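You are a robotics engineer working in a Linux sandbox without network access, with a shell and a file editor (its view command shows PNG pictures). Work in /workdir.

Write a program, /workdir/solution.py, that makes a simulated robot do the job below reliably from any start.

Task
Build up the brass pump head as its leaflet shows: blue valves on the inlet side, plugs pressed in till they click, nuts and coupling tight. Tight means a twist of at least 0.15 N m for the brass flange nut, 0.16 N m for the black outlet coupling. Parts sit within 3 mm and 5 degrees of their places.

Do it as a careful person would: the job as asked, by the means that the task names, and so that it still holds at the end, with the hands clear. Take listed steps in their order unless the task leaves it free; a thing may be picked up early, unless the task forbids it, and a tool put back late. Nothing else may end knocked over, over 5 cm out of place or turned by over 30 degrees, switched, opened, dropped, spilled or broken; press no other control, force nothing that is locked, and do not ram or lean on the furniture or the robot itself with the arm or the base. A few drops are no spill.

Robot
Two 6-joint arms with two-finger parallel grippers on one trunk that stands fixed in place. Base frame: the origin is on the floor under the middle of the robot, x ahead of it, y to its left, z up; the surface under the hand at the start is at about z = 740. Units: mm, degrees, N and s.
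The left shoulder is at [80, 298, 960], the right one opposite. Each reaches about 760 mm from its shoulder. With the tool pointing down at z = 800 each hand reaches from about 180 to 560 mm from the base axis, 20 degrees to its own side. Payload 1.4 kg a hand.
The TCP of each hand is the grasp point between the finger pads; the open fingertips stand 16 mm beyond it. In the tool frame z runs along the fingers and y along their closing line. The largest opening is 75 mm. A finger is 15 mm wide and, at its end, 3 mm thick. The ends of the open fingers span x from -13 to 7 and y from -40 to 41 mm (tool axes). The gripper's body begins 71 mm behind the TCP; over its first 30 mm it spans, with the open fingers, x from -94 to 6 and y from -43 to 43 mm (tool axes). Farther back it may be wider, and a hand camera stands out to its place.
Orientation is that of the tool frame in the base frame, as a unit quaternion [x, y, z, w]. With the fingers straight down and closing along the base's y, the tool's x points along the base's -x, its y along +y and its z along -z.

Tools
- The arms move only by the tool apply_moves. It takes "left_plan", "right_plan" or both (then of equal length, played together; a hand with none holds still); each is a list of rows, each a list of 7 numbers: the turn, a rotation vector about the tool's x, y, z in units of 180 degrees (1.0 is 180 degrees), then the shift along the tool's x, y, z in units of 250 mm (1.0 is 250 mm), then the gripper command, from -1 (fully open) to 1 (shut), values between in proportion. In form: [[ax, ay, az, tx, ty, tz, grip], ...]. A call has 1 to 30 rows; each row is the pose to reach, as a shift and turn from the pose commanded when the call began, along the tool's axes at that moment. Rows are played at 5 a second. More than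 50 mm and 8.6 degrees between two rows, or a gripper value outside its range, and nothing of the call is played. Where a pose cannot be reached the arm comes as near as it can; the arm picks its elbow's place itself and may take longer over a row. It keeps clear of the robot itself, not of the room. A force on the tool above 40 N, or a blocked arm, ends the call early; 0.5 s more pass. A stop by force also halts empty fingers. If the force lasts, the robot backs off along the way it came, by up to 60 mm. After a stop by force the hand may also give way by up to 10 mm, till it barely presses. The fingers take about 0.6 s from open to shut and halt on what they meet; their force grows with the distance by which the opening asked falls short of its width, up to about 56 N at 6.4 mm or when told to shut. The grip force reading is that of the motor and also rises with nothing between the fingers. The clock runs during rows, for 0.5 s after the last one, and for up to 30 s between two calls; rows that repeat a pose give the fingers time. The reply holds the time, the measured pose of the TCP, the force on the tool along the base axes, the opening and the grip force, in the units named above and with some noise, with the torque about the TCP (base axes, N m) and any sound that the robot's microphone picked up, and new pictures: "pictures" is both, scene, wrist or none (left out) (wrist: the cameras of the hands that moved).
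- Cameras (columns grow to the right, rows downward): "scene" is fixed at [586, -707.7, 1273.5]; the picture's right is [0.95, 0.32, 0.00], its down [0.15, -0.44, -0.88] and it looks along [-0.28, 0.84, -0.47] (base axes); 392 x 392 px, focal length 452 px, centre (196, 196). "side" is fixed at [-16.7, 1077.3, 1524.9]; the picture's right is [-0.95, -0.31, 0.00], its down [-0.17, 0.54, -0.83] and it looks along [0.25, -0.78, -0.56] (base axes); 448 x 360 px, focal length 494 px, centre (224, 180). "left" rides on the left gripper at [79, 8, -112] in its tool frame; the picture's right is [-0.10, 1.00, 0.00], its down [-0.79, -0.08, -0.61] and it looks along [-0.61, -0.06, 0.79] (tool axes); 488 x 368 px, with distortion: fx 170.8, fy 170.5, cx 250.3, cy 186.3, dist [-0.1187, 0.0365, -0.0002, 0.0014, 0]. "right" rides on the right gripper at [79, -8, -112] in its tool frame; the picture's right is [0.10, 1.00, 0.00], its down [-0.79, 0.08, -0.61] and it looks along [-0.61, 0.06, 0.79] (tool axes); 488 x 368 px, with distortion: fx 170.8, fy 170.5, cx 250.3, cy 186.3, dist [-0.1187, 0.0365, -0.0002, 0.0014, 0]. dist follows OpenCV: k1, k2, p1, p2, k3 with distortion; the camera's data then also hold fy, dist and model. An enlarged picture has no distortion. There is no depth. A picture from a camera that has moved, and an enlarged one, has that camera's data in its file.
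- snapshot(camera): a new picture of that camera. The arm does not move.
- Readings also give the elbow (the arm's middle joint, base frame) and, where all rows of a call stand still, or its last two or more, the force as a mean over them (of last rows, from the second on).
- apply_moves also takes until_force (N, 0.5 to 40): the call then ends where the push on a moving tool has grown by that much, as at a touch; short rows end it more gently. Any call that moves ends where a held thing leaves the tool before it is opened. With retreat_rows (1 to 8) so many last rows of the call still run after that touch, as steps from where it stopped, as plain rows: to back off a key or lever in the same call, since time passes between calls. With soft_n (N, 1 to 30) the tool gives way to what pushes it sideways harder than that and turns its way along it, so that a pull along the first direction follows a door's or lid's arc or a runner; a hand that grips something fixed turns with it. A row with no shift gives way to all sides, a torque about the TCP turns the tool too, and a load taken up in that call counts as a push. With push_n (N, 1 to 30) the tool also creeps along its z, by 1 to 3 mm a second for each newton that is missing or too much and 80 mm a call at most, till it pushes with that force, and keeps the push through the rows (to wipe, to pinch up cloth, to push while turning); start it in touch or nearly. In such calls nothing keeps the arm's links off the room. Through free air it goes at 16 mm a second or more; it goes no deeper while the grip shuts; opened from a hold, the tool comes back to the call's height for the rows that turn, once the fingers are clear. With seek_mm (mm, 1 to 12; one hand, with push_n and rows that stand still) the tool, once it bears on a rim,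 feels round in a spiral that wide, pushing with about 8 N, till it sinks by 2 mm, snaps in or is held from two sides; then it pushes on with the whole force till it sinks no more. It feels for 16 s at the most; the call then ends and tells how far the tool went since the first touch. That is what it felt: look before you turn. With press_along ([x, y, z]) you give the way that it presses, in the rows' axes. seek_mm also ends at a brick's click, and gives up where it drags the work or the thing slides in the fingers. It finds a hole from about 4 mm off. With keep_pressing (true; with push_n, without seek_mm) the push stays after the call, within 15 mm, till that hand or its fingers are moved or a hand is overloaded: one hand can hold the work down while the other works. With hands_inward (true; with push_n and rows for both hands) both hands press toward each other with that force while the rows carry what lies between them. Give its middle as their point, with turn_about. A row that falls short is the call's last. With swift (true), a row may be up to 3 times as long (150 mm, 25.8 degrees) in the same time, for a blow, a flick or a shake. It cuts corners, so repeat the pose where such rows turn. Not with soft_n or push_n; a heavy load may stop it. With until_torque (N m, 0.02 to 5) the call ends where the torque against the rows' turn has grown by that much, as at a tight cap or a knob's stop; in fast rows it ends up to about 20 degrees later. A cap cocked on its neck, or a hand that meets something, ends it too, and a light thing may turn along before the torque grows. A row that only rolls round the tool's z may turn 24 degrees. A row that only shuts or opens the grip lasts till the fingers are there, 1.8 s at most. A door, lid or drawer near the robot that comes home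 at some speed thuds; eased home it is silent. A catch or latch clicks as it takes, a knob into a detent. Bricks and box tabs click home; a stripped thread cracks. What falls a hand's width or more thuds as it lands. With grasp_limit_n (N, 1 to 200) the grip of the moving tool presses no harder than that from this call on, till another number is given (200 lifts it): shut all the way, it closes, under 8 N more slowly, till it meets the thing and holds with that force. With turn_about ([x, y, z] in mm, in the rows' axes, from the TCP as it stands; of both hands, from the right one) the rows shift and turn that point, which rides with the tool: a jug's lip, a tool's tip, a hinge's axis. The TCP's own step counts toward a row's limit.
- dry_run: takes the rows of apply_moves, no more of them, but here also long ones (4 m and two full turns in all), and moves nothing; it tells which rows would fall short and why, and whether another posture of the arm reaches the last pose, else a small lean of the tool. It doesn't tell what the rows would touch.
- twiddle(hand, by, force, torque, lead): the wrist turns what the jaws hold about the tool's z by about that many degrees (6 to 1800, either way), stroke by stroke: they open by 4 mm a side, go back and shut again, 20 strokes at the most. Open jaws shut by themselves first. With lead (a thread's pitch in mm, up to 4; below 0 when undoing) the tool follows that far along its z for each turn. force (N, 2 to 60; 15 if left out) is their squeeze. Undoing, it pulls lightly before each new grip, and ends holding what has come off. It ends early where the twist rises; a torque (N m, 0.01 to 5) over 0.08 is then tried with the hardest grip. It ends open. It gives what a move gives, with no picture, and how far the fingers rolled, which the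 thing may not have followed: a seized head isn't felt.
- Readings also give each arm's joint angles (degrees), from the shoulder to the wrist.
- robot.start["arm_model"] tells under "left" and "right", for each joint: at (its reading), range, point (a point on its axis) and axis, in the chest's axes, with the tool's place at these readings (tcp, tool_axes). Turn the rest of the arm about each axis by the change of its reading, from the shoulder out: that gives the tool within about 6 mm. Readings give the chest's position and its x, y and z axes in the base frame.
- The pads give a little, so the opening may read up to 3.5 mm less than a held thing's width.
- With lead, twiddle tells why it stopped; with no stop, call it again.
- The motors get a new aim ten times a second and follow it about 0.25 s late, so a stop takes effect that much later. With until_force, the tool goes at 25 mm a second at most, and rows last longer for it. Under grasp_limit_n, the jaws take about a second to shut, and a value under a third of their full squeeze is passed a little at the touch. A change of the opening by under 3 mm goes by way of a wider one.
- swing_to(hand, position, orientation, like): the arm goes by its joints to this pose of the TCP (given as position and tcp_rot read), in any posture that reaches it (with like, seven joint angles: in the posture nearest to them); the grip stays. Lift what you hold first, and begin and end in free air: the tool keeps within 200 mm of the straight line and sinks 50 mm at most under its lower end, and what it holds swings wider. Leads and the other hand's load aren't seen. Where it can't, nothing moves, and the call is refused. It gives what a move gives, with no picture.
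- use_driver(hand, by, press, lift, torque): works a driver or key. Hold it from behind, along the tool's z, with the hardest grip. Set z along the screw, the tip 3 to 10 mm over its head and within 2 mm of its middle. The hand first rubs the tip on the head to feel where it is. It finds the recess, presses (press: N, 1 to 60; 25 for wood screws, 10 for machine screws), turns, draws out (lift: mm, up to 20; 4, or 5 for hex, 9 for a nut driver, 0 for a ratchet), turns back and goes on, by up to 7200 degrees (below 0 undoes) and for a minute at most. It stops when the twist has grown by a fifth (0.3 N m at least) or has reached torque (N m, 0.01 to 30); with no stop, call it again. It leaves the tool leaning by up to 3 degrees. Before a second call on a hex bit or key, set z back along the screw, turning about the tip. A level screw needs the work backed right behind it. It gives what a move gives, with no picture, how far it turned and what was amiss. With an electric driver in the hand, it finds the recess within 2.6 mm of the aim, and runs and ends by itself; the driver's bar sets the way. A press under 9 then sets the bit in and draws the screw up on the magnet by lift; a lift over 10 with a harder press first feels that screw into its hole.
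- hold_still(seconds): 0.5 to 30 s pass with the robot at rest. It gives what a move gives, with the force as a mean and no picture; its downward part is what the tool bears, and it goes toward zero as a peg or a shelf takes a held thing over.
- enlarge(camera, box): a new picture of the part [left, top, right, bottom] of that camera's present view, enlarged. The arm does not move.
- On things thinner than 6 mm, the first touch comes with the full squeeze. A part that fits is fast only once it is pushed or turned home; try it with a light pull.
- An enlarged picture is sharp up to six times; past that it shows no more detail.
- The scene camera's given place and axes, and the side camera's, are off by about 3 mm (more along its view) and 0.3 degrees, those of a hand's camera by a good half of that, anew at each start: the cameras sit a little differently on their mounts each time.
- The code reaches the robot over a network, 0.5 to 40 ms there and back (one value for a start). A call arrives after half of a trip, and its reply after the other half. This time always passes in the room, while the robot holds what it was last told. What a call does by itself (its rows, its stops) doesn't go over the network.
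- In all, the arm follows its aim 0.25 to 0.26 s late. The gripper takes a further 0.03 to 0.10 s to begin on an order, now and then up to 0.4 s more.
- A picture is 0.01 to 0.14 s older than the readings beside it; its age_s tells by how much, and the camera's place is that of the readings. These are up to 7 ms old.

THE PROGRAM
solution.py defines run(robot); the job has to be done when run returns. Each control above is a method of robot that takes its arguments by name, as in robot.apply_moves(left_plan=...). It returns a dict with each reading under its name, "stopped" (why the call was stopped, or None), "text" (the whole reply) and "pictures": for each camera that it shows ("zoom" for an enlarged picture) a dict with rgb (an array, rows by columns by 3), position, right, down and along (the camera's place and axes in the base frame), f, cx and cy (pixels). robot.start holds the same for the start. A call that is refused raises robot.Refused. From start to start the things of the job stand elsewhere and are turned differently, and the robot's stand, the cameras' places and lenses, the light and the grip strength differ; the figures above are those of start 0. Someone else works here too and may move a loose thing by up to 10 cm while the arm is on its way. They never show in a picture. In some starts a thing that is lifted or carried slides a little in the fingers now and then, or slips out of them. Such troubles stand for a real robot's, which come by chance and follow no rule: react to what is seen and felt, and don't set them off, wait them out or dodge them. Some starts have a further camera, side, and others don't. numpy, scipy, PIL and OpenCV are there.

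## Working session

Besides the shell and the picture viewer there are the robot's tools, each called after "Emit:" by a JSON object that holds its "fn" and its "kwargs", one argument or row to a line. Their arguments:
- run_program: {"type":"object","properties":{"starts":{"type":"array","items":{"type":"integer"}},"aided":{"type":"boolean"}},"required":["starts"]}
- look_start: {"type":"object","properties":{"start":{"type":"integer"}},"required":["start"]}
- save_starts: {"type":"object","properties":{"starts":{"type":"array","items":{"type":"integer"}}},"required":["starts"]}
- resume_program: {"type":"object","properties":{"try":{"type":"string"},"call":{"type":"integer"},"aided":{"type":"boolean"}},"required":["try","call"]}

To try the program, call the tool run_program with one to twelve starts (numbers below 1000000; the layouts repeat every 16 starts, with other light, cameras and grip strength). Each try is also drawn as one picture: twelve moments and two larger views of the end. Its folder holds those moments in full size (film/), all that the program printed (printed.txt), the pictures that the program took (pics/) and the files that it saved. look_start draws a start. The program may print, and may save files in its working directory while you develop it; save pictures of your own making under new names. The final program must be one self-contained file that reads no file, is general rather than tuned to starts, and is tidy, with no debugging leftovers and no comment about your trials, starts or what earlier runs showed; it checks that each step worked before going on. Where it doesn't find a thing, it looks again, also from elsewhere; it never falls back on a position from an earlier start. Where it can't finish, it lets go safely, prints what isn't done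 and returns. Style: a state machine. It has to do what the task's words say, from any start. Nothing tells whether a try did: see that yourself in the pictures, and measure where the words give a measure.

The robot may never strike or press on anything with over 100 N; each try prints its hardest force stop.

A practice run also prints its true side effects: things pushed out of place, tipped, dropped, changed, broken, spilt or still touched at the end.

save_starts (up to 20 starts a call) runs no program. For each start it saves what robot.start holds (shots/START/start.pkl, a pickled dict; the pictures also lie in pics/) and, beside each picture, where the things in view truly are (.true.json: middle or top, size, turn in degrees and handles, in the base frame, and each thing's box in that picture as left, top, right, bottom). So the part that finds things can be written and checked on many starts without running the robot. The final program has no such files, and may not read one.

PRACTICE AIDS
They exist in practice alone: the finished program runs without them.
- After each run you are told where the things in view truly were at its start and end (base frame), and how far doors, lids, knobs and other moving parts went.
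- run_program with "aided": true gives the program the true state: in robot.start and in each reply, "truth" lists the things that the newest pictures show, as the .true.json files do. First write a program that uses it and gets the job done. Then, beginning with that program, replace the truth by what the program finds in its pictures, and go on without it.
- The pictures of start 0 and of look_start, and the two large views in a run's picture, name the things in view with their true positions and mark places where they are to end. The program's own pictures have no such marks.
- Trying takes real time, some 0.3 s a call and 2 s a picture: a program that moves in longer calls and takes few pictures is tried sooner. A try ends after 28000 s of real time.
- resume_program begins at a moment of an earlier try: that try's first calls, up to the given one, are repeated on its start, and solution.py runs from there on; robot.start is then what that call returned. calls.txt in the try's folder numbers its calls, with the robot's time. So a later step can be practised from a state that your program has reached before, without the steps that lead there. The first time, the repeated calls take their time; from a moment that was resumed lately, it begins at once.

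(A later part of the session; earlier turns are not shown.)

View /workdir/view/nutsA.png

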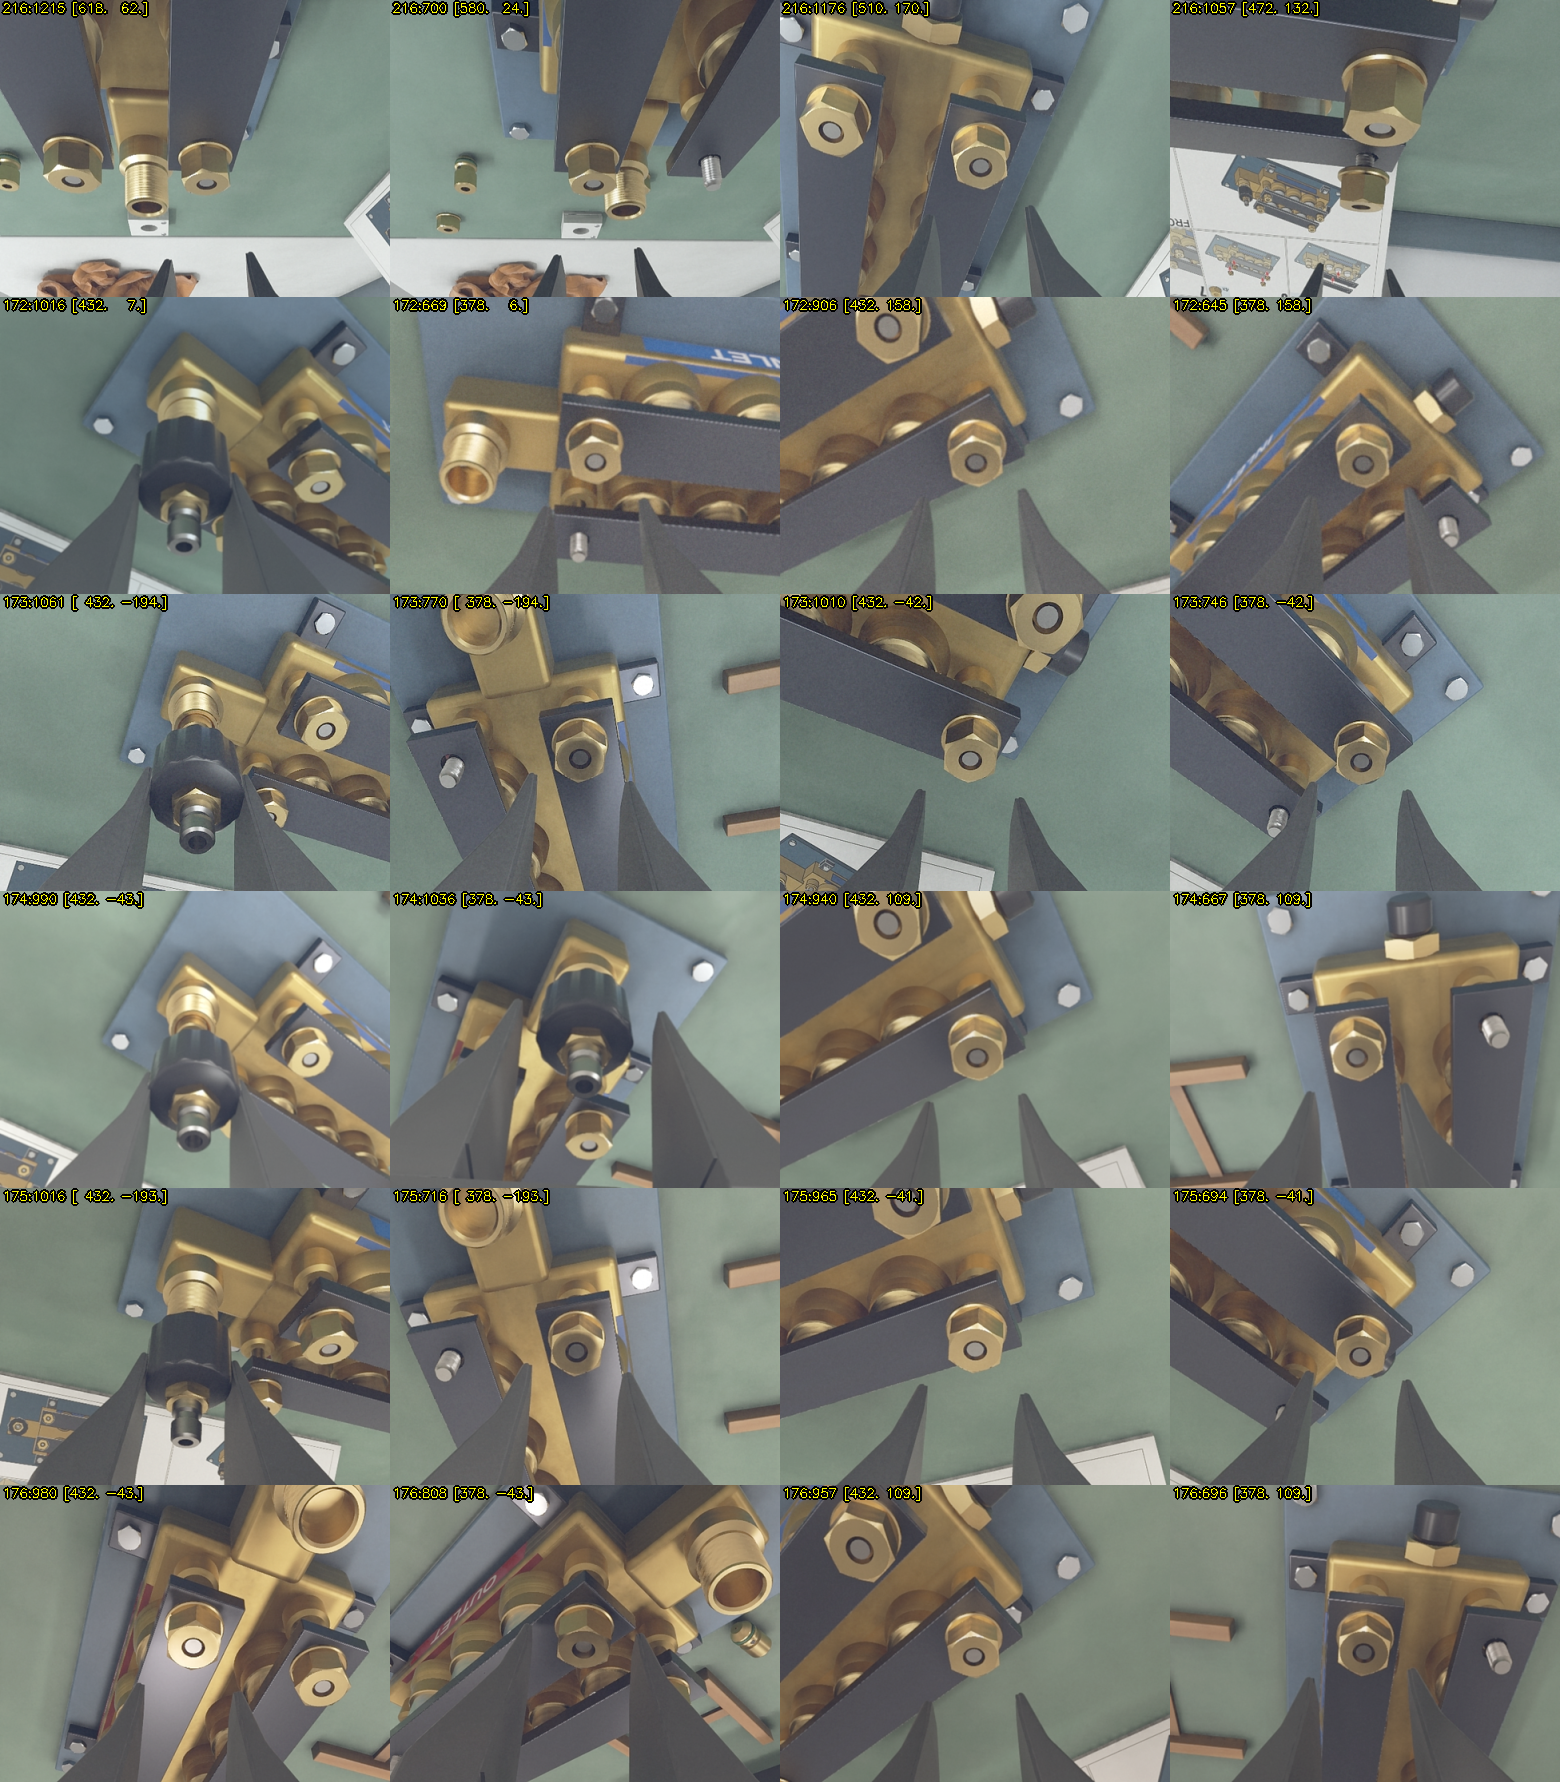

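View /workdir/view/nutsB.png

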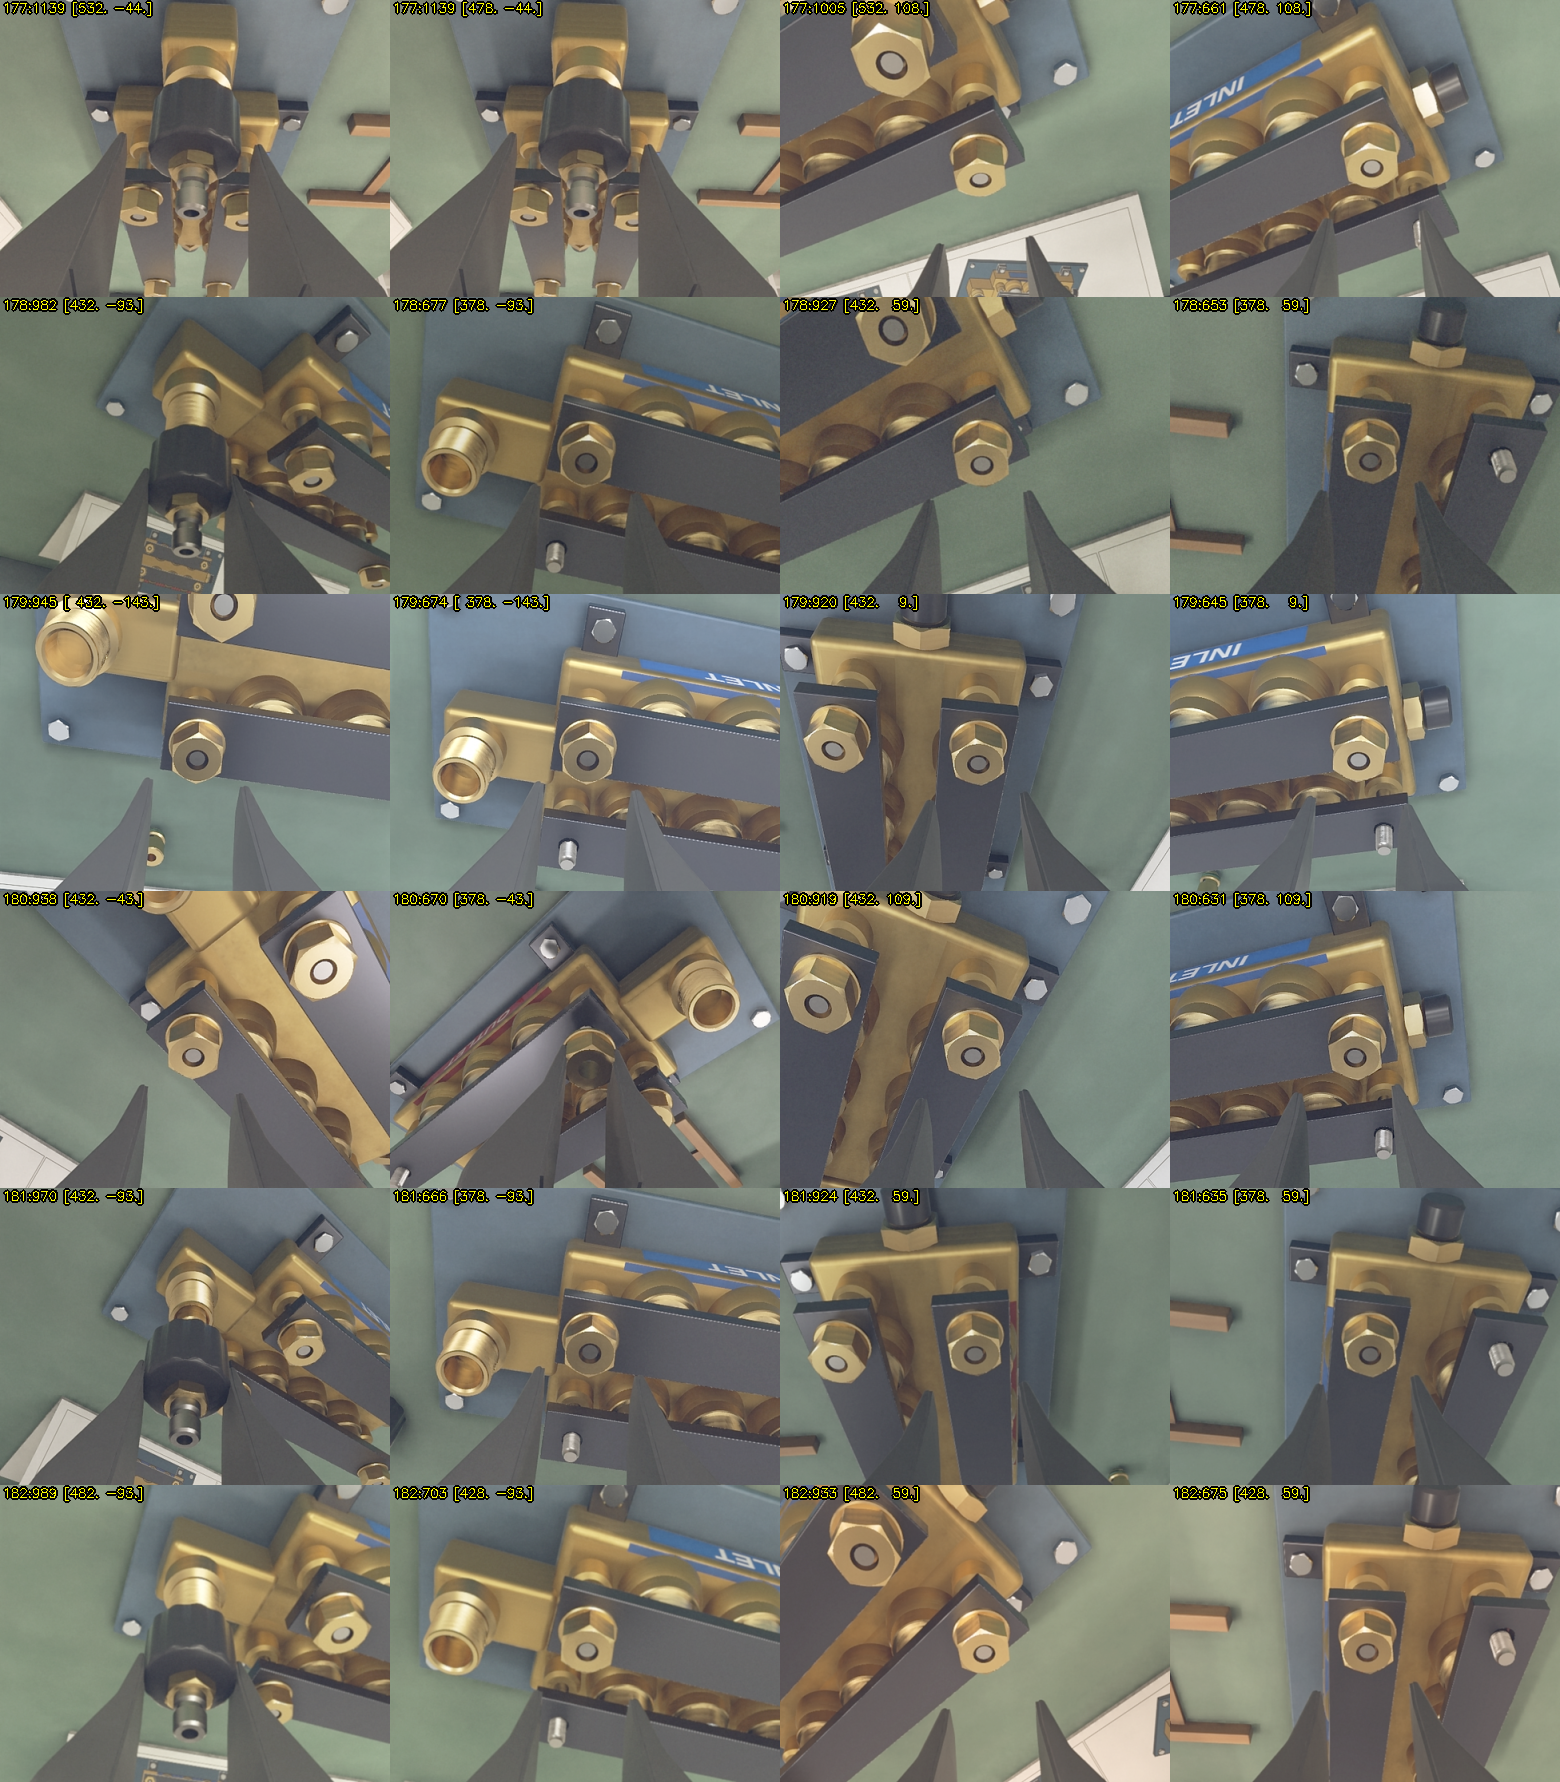

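```bash
cd /workdir && ./py tools/raw.py 034_start176 978 1100 | head -40; head -5 runs/034_start178/calls.txt; grep -n -i "stop" runs/034_start178/calls.txt | head -5; grep -n -i "stop" runs/034_start173/calls.txt | head -5; ./py tools/raw.py 034_start178 260 1100 | awk '{print $1,$2,$3,$4,$5,$6,$7,$8}' | awk '{ if ($0 ~ /w [3-9][0-9][0-9]/) print }' | head -50
```

```text
212 212
980 1692.3s at [414.  -7.] w 228 1048_zoom.png cam [ 458. -140.  971.]
985 1707.0s at [326. -66.] w 318 1054_zoom.png cam [363. -75. 923.]
986 1707.2s at [317. -71.] w 115 1055_zoom.png cam [363. -75. 923.]
991 1715.6s at [312. -69.] w 96 1060_zoom.png cam [335. -82. 932.]
998 1737.5s at [373.  -0.] w 538 1067_zoom.png cam [ 330.  296. 1055.]
999 1738.0s at [423. 271.] w 560 1068_zoom.png cam [ 330.  296. 1055.]
1000 1738.1s at [432. 272.] w 166 1069_zoom.png cam [ 330.  296. 1055.]
1001 1739.2s at [610. 266.] w 196 1070_zoom.png cam [ 330.  296. 1055.]
1002 1739.9s at [368. 430.] w 215 1071_zoom.png cam [ 330.  296. 1055.]
1003 1741.0s at [456. 435.] w 194 1072_zoom.png cam [ 330.  296. 1055.]
1006 1746.5s at [420. 271.] w 318 1075_zoom.png cam [313. 290. 876.]
1007 1746.7s at [438. 275.] w 129 1076_zoom.png cam [313. 290. 876.]
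1011 1754.2s at [514. 268.] w 117 1080_zoom.png cam [312. 290. 875.]
1013 1758.1s at [ 449. -142.] w 310 1082_zoom.png cam [330.   2. 936.]
1015 1760.5s at [ 454. -146.] w 280 1084_zoom.png cam [330.   7. 913.]
1024 1773.9s at [ 439. -133.] w 245 1093_zoom.png cam [331.   6. 935.]
1029 1784.0s at [ 194. -279.] w 378 1098_zoom.png cam [ 181. -239.  941.]
1030 1784.1s at [ 211. -284.] w 136 1099_zoom.png cam [ 181. -239.  941.]
1035 1795.0s at [ 245. -300.] w 150 1104_zoom.png cam [ 157. -240.  928.]
1037 1800.0s at [402. -67.] w 290 1107_zoom.png cam [ 410. -174.  985.]
1039 1803.0s at [404. -75.] w 255 1109_zoom.png cam [ 407. -176.  963.]
1046 1813.4s at [402. -72.] w 242 1116_zoom.png cam [ 409. -174.  982.]
1049 1817.3s at [392. -68.] w 228 1119_zoom.png cam [ 430. -173.  981.]
1 0.1 s snapshot
2 0.2 s enlarge
3 0.3 s enlarge
4 6.3 s apply_moves
5 7.1 s swing_to
300 446.4s at [505. 224.] w 315 342_zoom.png
324 481.5s at [434. 276.] w 308 367_zoom.png
346 513.9s at [400. -3.] w 490 390_zoom.png
347 514.2s at [278. -41.] w 593 391_zoom.png
349 515.3s at [273. -28.] w 410 393_zoom.png
355 524.1s at [262. -13.] w 340 400_zoom.png
357 526.7s at [380. -30.] w 485 402_zoom.png
359 529.0s at [383. -17.] w 441 404_zoom.png
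372 552.8s at [378. -13.] w 375 418_zoom.png
376 563.2s at [397. -77.] w 525 422_zoom.png
377 563.6s at [216. -31.] w 604 423_zoom.png
378 563.8s at [209. -43.] w 401 424_zoom.png
384 574.4s at [192. -55.] w 320 430_zoom.png
386 578.5s at [417. 1.] w 458 432_zoom.png
388 581.2s at [419. -9.] w 426 434_zoom.png
397 600.2s at [424. -22.] w 372 444_zoom.png
400 605.8s at [ 260. -168.] w 314
501 828.4s at [ 299. -238.] w 318
679 1148.1s at [ 456. -256.] w 302
691 1163.5s at [395. -37.] w 494 750_zoom.png
692 1164.0s at [ 469. -256.] w 573
698 1170.9s at [ 459. -249.] w 309
796 1382.6s at [ 266. -279.] w 321
953 1685.9s at [ 378. -234.] w 335
973 1716.6s at [ 541. -306.] w 369
980 1726.6s at [479. -88.] w 370 1047_zoom.png
982 1729.5s at [473. -94.] w 316 1049_zoom.png
```

```bash
cd /workdir && ./py tools/raw.py 034_start176 986,991,1000,1007,1011,1015,1024,1037 0 j176 4 390;  ./py tools/raw.py 034_start178 679 704 s178 4 390; ./py tools/raw.py 034_start173 330 520 | awk '{print $1,$2,$3,$4,$5,$6,$7,$8}' | head -70
```

```text
212 212
206 206
235 235      
332 474.0s at [494. 53.] w 330 374_zoom.png
333 474.2s at [494. 48.] w 137 375_zoom.png
337 480.8s at [610. -30.] w 139 380_zoom.png
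339 484.1s at [ 463. -234.] w 324
341 486.6s at [ 472. -250.] w 306
354 506.9s at [ 464. -236.] w 269
357 512.2s at [421. 130.] w 327 401_zoom.png
358 512.3s at [434. 117.] w 130 402_zoom.png
362 519.9s at [507. 68.] w 125 406_zoom.png
364 523.9s at [ 467. -164.] w 286
366 526.4s at [ 473. -168.] w 268
377 542.9s at [ 467. -164.] w 240
382 555.2s at [287. 129.] w 329 427_zoom.png
383 555.4s at [299. 149.] w 128 428_zoom.png
387 562.6s at [328. 205.] w 123 432_zoom.png
389 565.8s at [438. -34.] w 241 435_zoom.png
391 568.1s at [437. -28.] w 236 437_zoom.png
400 581.1s at [437. -30.] w 219 446_zoom.png
402 584.1s at [ 390. -165.] w 415
403 584.6s at [ 285. -138.] w 607
404 584.7s at [ 271. -151.] w 419
410 596.0s at [ 271. -165.] w 373
412 598.9s at [ 381. -127.] w 516
414 601.3s at [ 380. -133.] w 468
423 617.6s at [ 380. -132.] w 386
425 620.9s at [ 401. -176.] w 520
426 621.3s at [ 200. -106.] w 599
427 621.4s at [ 196. -124.] w 410
435 635.3s at [ 404. -178.] w 526
436 635.7s at [ 203. -108.] w 573
437 635.8s at [ 179. -125.] w 420
441 649.2s at [ 452. -173.] w 567
442 649.6s at [ 182. -120.] w 591
443 649.8s at [ 186. -108.] w 403
455 675.7s at [ 450. -174.] w 577
456 676.1s at [ 182. -115.] w 574
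457 676.3s at [176. -99.] w 408 506_zoom.png
459 680.3s at [ 409. -207.] w 475
460 680.6s at [ 178. -113.] w 585
461 680.7s at [ 143. -176.] w 178
462 681.7s at [ 144. -123.] w 174
463 682.9s at [181. -97.] w 410 512_zoom.png
474 711.6s at [ 411. -113.] w 427
475 712.0s at [228. -62.] w 567 525_zoom.png
476 712.1s at [193. -35.] w 421 526_zoom.png
480 722.1s at [ 428. -167.] w 615
481 722.5s at [203. -31.] w 569 531_zoom.png
482 722.7s at [197. -45.] w 385 532_zoom.png
488 732.2s at [180. -42.] w 369 538_zoom.png
490 739.6s at [ 438. -104.] w 517
492 742.0s at [ 438. -101.] w 480
498 750.6s at [ 438. -101.] w 477
512 776.3s at [454. -97.] w 368 563_zoom.png
515 780.3s at [ 529. -191.] w 317
516 780.5s at [ 533. -206.] w 116
```

View /workdir/view/j176.png

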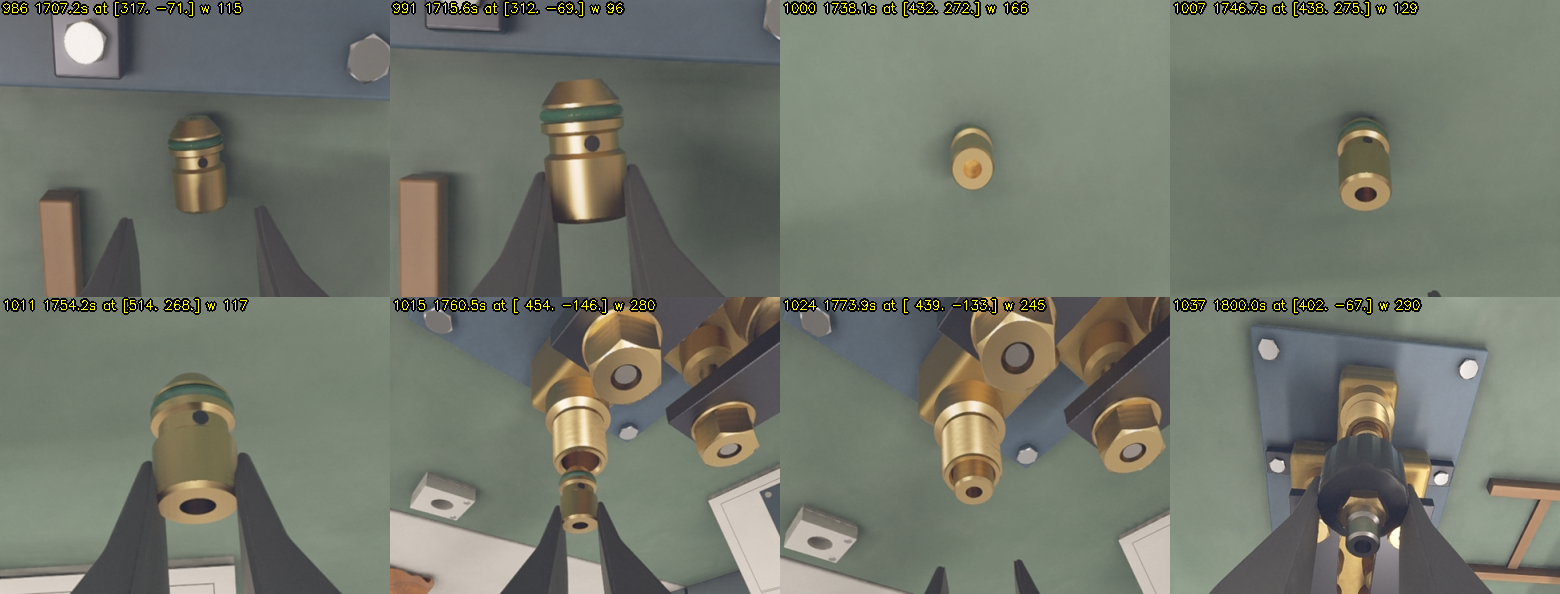

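View /workdir/view/s178.png

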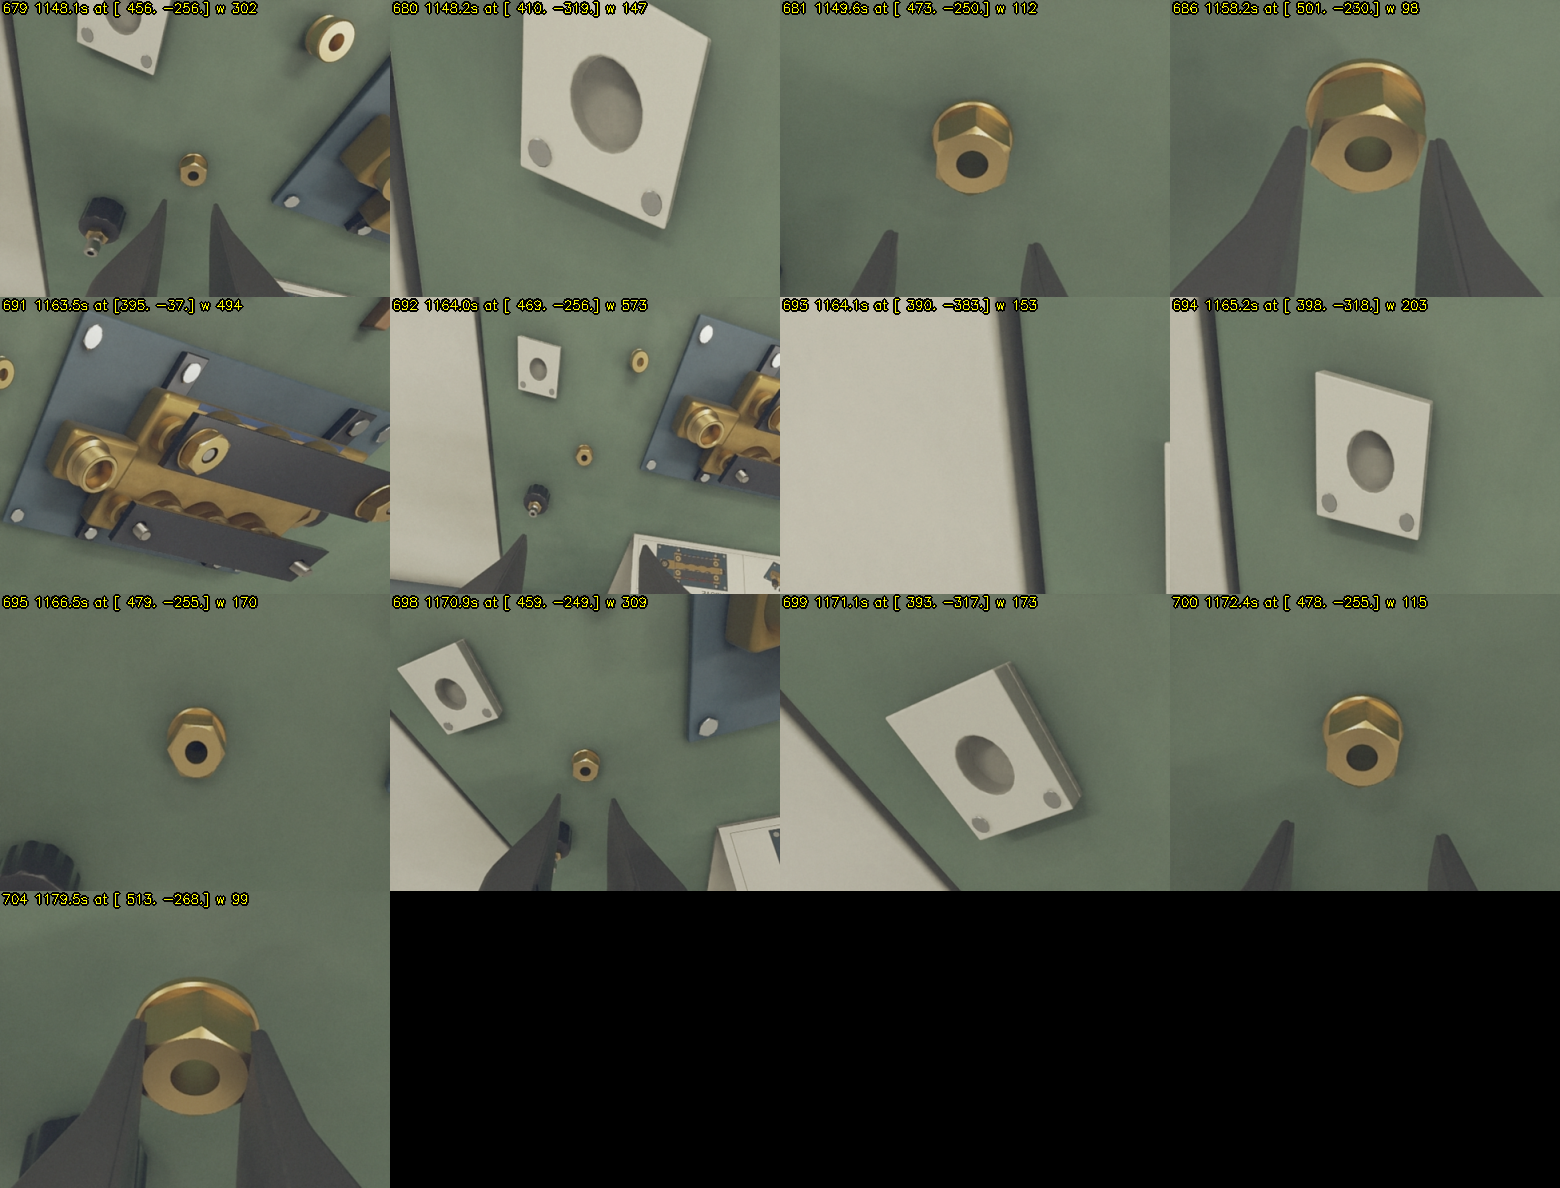

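```bash
cd /workdir && cmp solution.py /tmp/final_v11.py && grep -n -i -E "truth|debug|todo|trial|open\(|imwrite|\.save|pickle|start [0-9]|earlier run|sleep" solution.py; grep -n "print(" solution.py; sed -n 1,40p solution.py; tail -42 solution.py
```

```text
1846:        print("The pump head wasn't found.")
1880:        print(f"No {self.kind.name} can be taken." if parts else f"No loose {self.kind.name} was seen.")
2137:                print(f"Not done: {missing} x {kind.name}")
2139:            print("The pump head is built up.")
2154:            print(f"{state.name}: {trouble}")
"""Builds up the brass pump head: valves, plugs, covers, flange nuts, jetter and outlet coupling.

The head and the parts are found by fitting their shapes to the pictures, and the head serves to
calibrate the arms. The state machine at the end of the file fits one part after the other.
"""

import copy
import math
from contextlib import suppress
from dataclasses import dataclass
from enum import Enum, auto

import cv2
import numpy as np
from scipy.spatial.transform import Rotation

# ----------------------------------------------------------------------------------------------
# Geometry. Lengths are in mm; a twist is a shift and a rotation vector (radians).
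# ----------------------------------------------------------------------------------------------

X, Y, Z = np.eye(3)
DEG = math.pi / 180
norm = np.linalg.norm


def unit(v):
    return v / (norm(v, axis=-1, keepdims=True) + 1e-12)


def turn(rotvec):
    return Rotation.from_rotvec(rotvec).as_matrix()


def rotvec(R):
    return Rotation.from_matrix(R).as_rotvec()


def skew(v):
    return np.array([[0, -v[2], v[1]], [v[2], 0, -v[0]], [-v[1], v[0], 0]])

            return State.FINISH
        self.step.mishaps += 1
        holding = self.arm.opening == 0 and self.arm.width > 3
        if self.held is not None and holding:
            self.step.pose = None
            self.rise(30)
            return State.SET_DOWN
        if self.held is not None:
            self.held, self.last_seen = None, self.arm.tool.p
        if holding:
            self.let_go()
        else:
            self.rise(30)
        if self.step.pose is not None:
            self.arm.grip(OPEN / 2)
            return State.CHECK
        return State.SURVEY if self.last_seen is None else State.SEARCH

    def finish(self):
        """Lets go of whatever is held where it rests, parks the arm and reports."""
        for kind in KINDS:
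            missing = sum(step.kind is kind for step in self.steps)
            if missing:
                print(f"Not done: {missing} x {kind.name}")
        if not self.steps:
            print("The pump head is built up.")
        if self.held is not None:
            sink(self.arm, PAD.p, self.height)
        if self.bench is not None:
            self.let_go()
            self.take_posture(self.arm.rest)
        return None


def run(robot):
    job, state = Job(robot), State.FIND_HEAD
    while state is not None:
        try:
            state = getattr(job, state.name.lower())()
        except (Mishap, robot.Refused, ValueError) as trouble:
            print(f"{state.name}: {trouble}")
            state = None if state is State.FINISH else State.RECOVER
```

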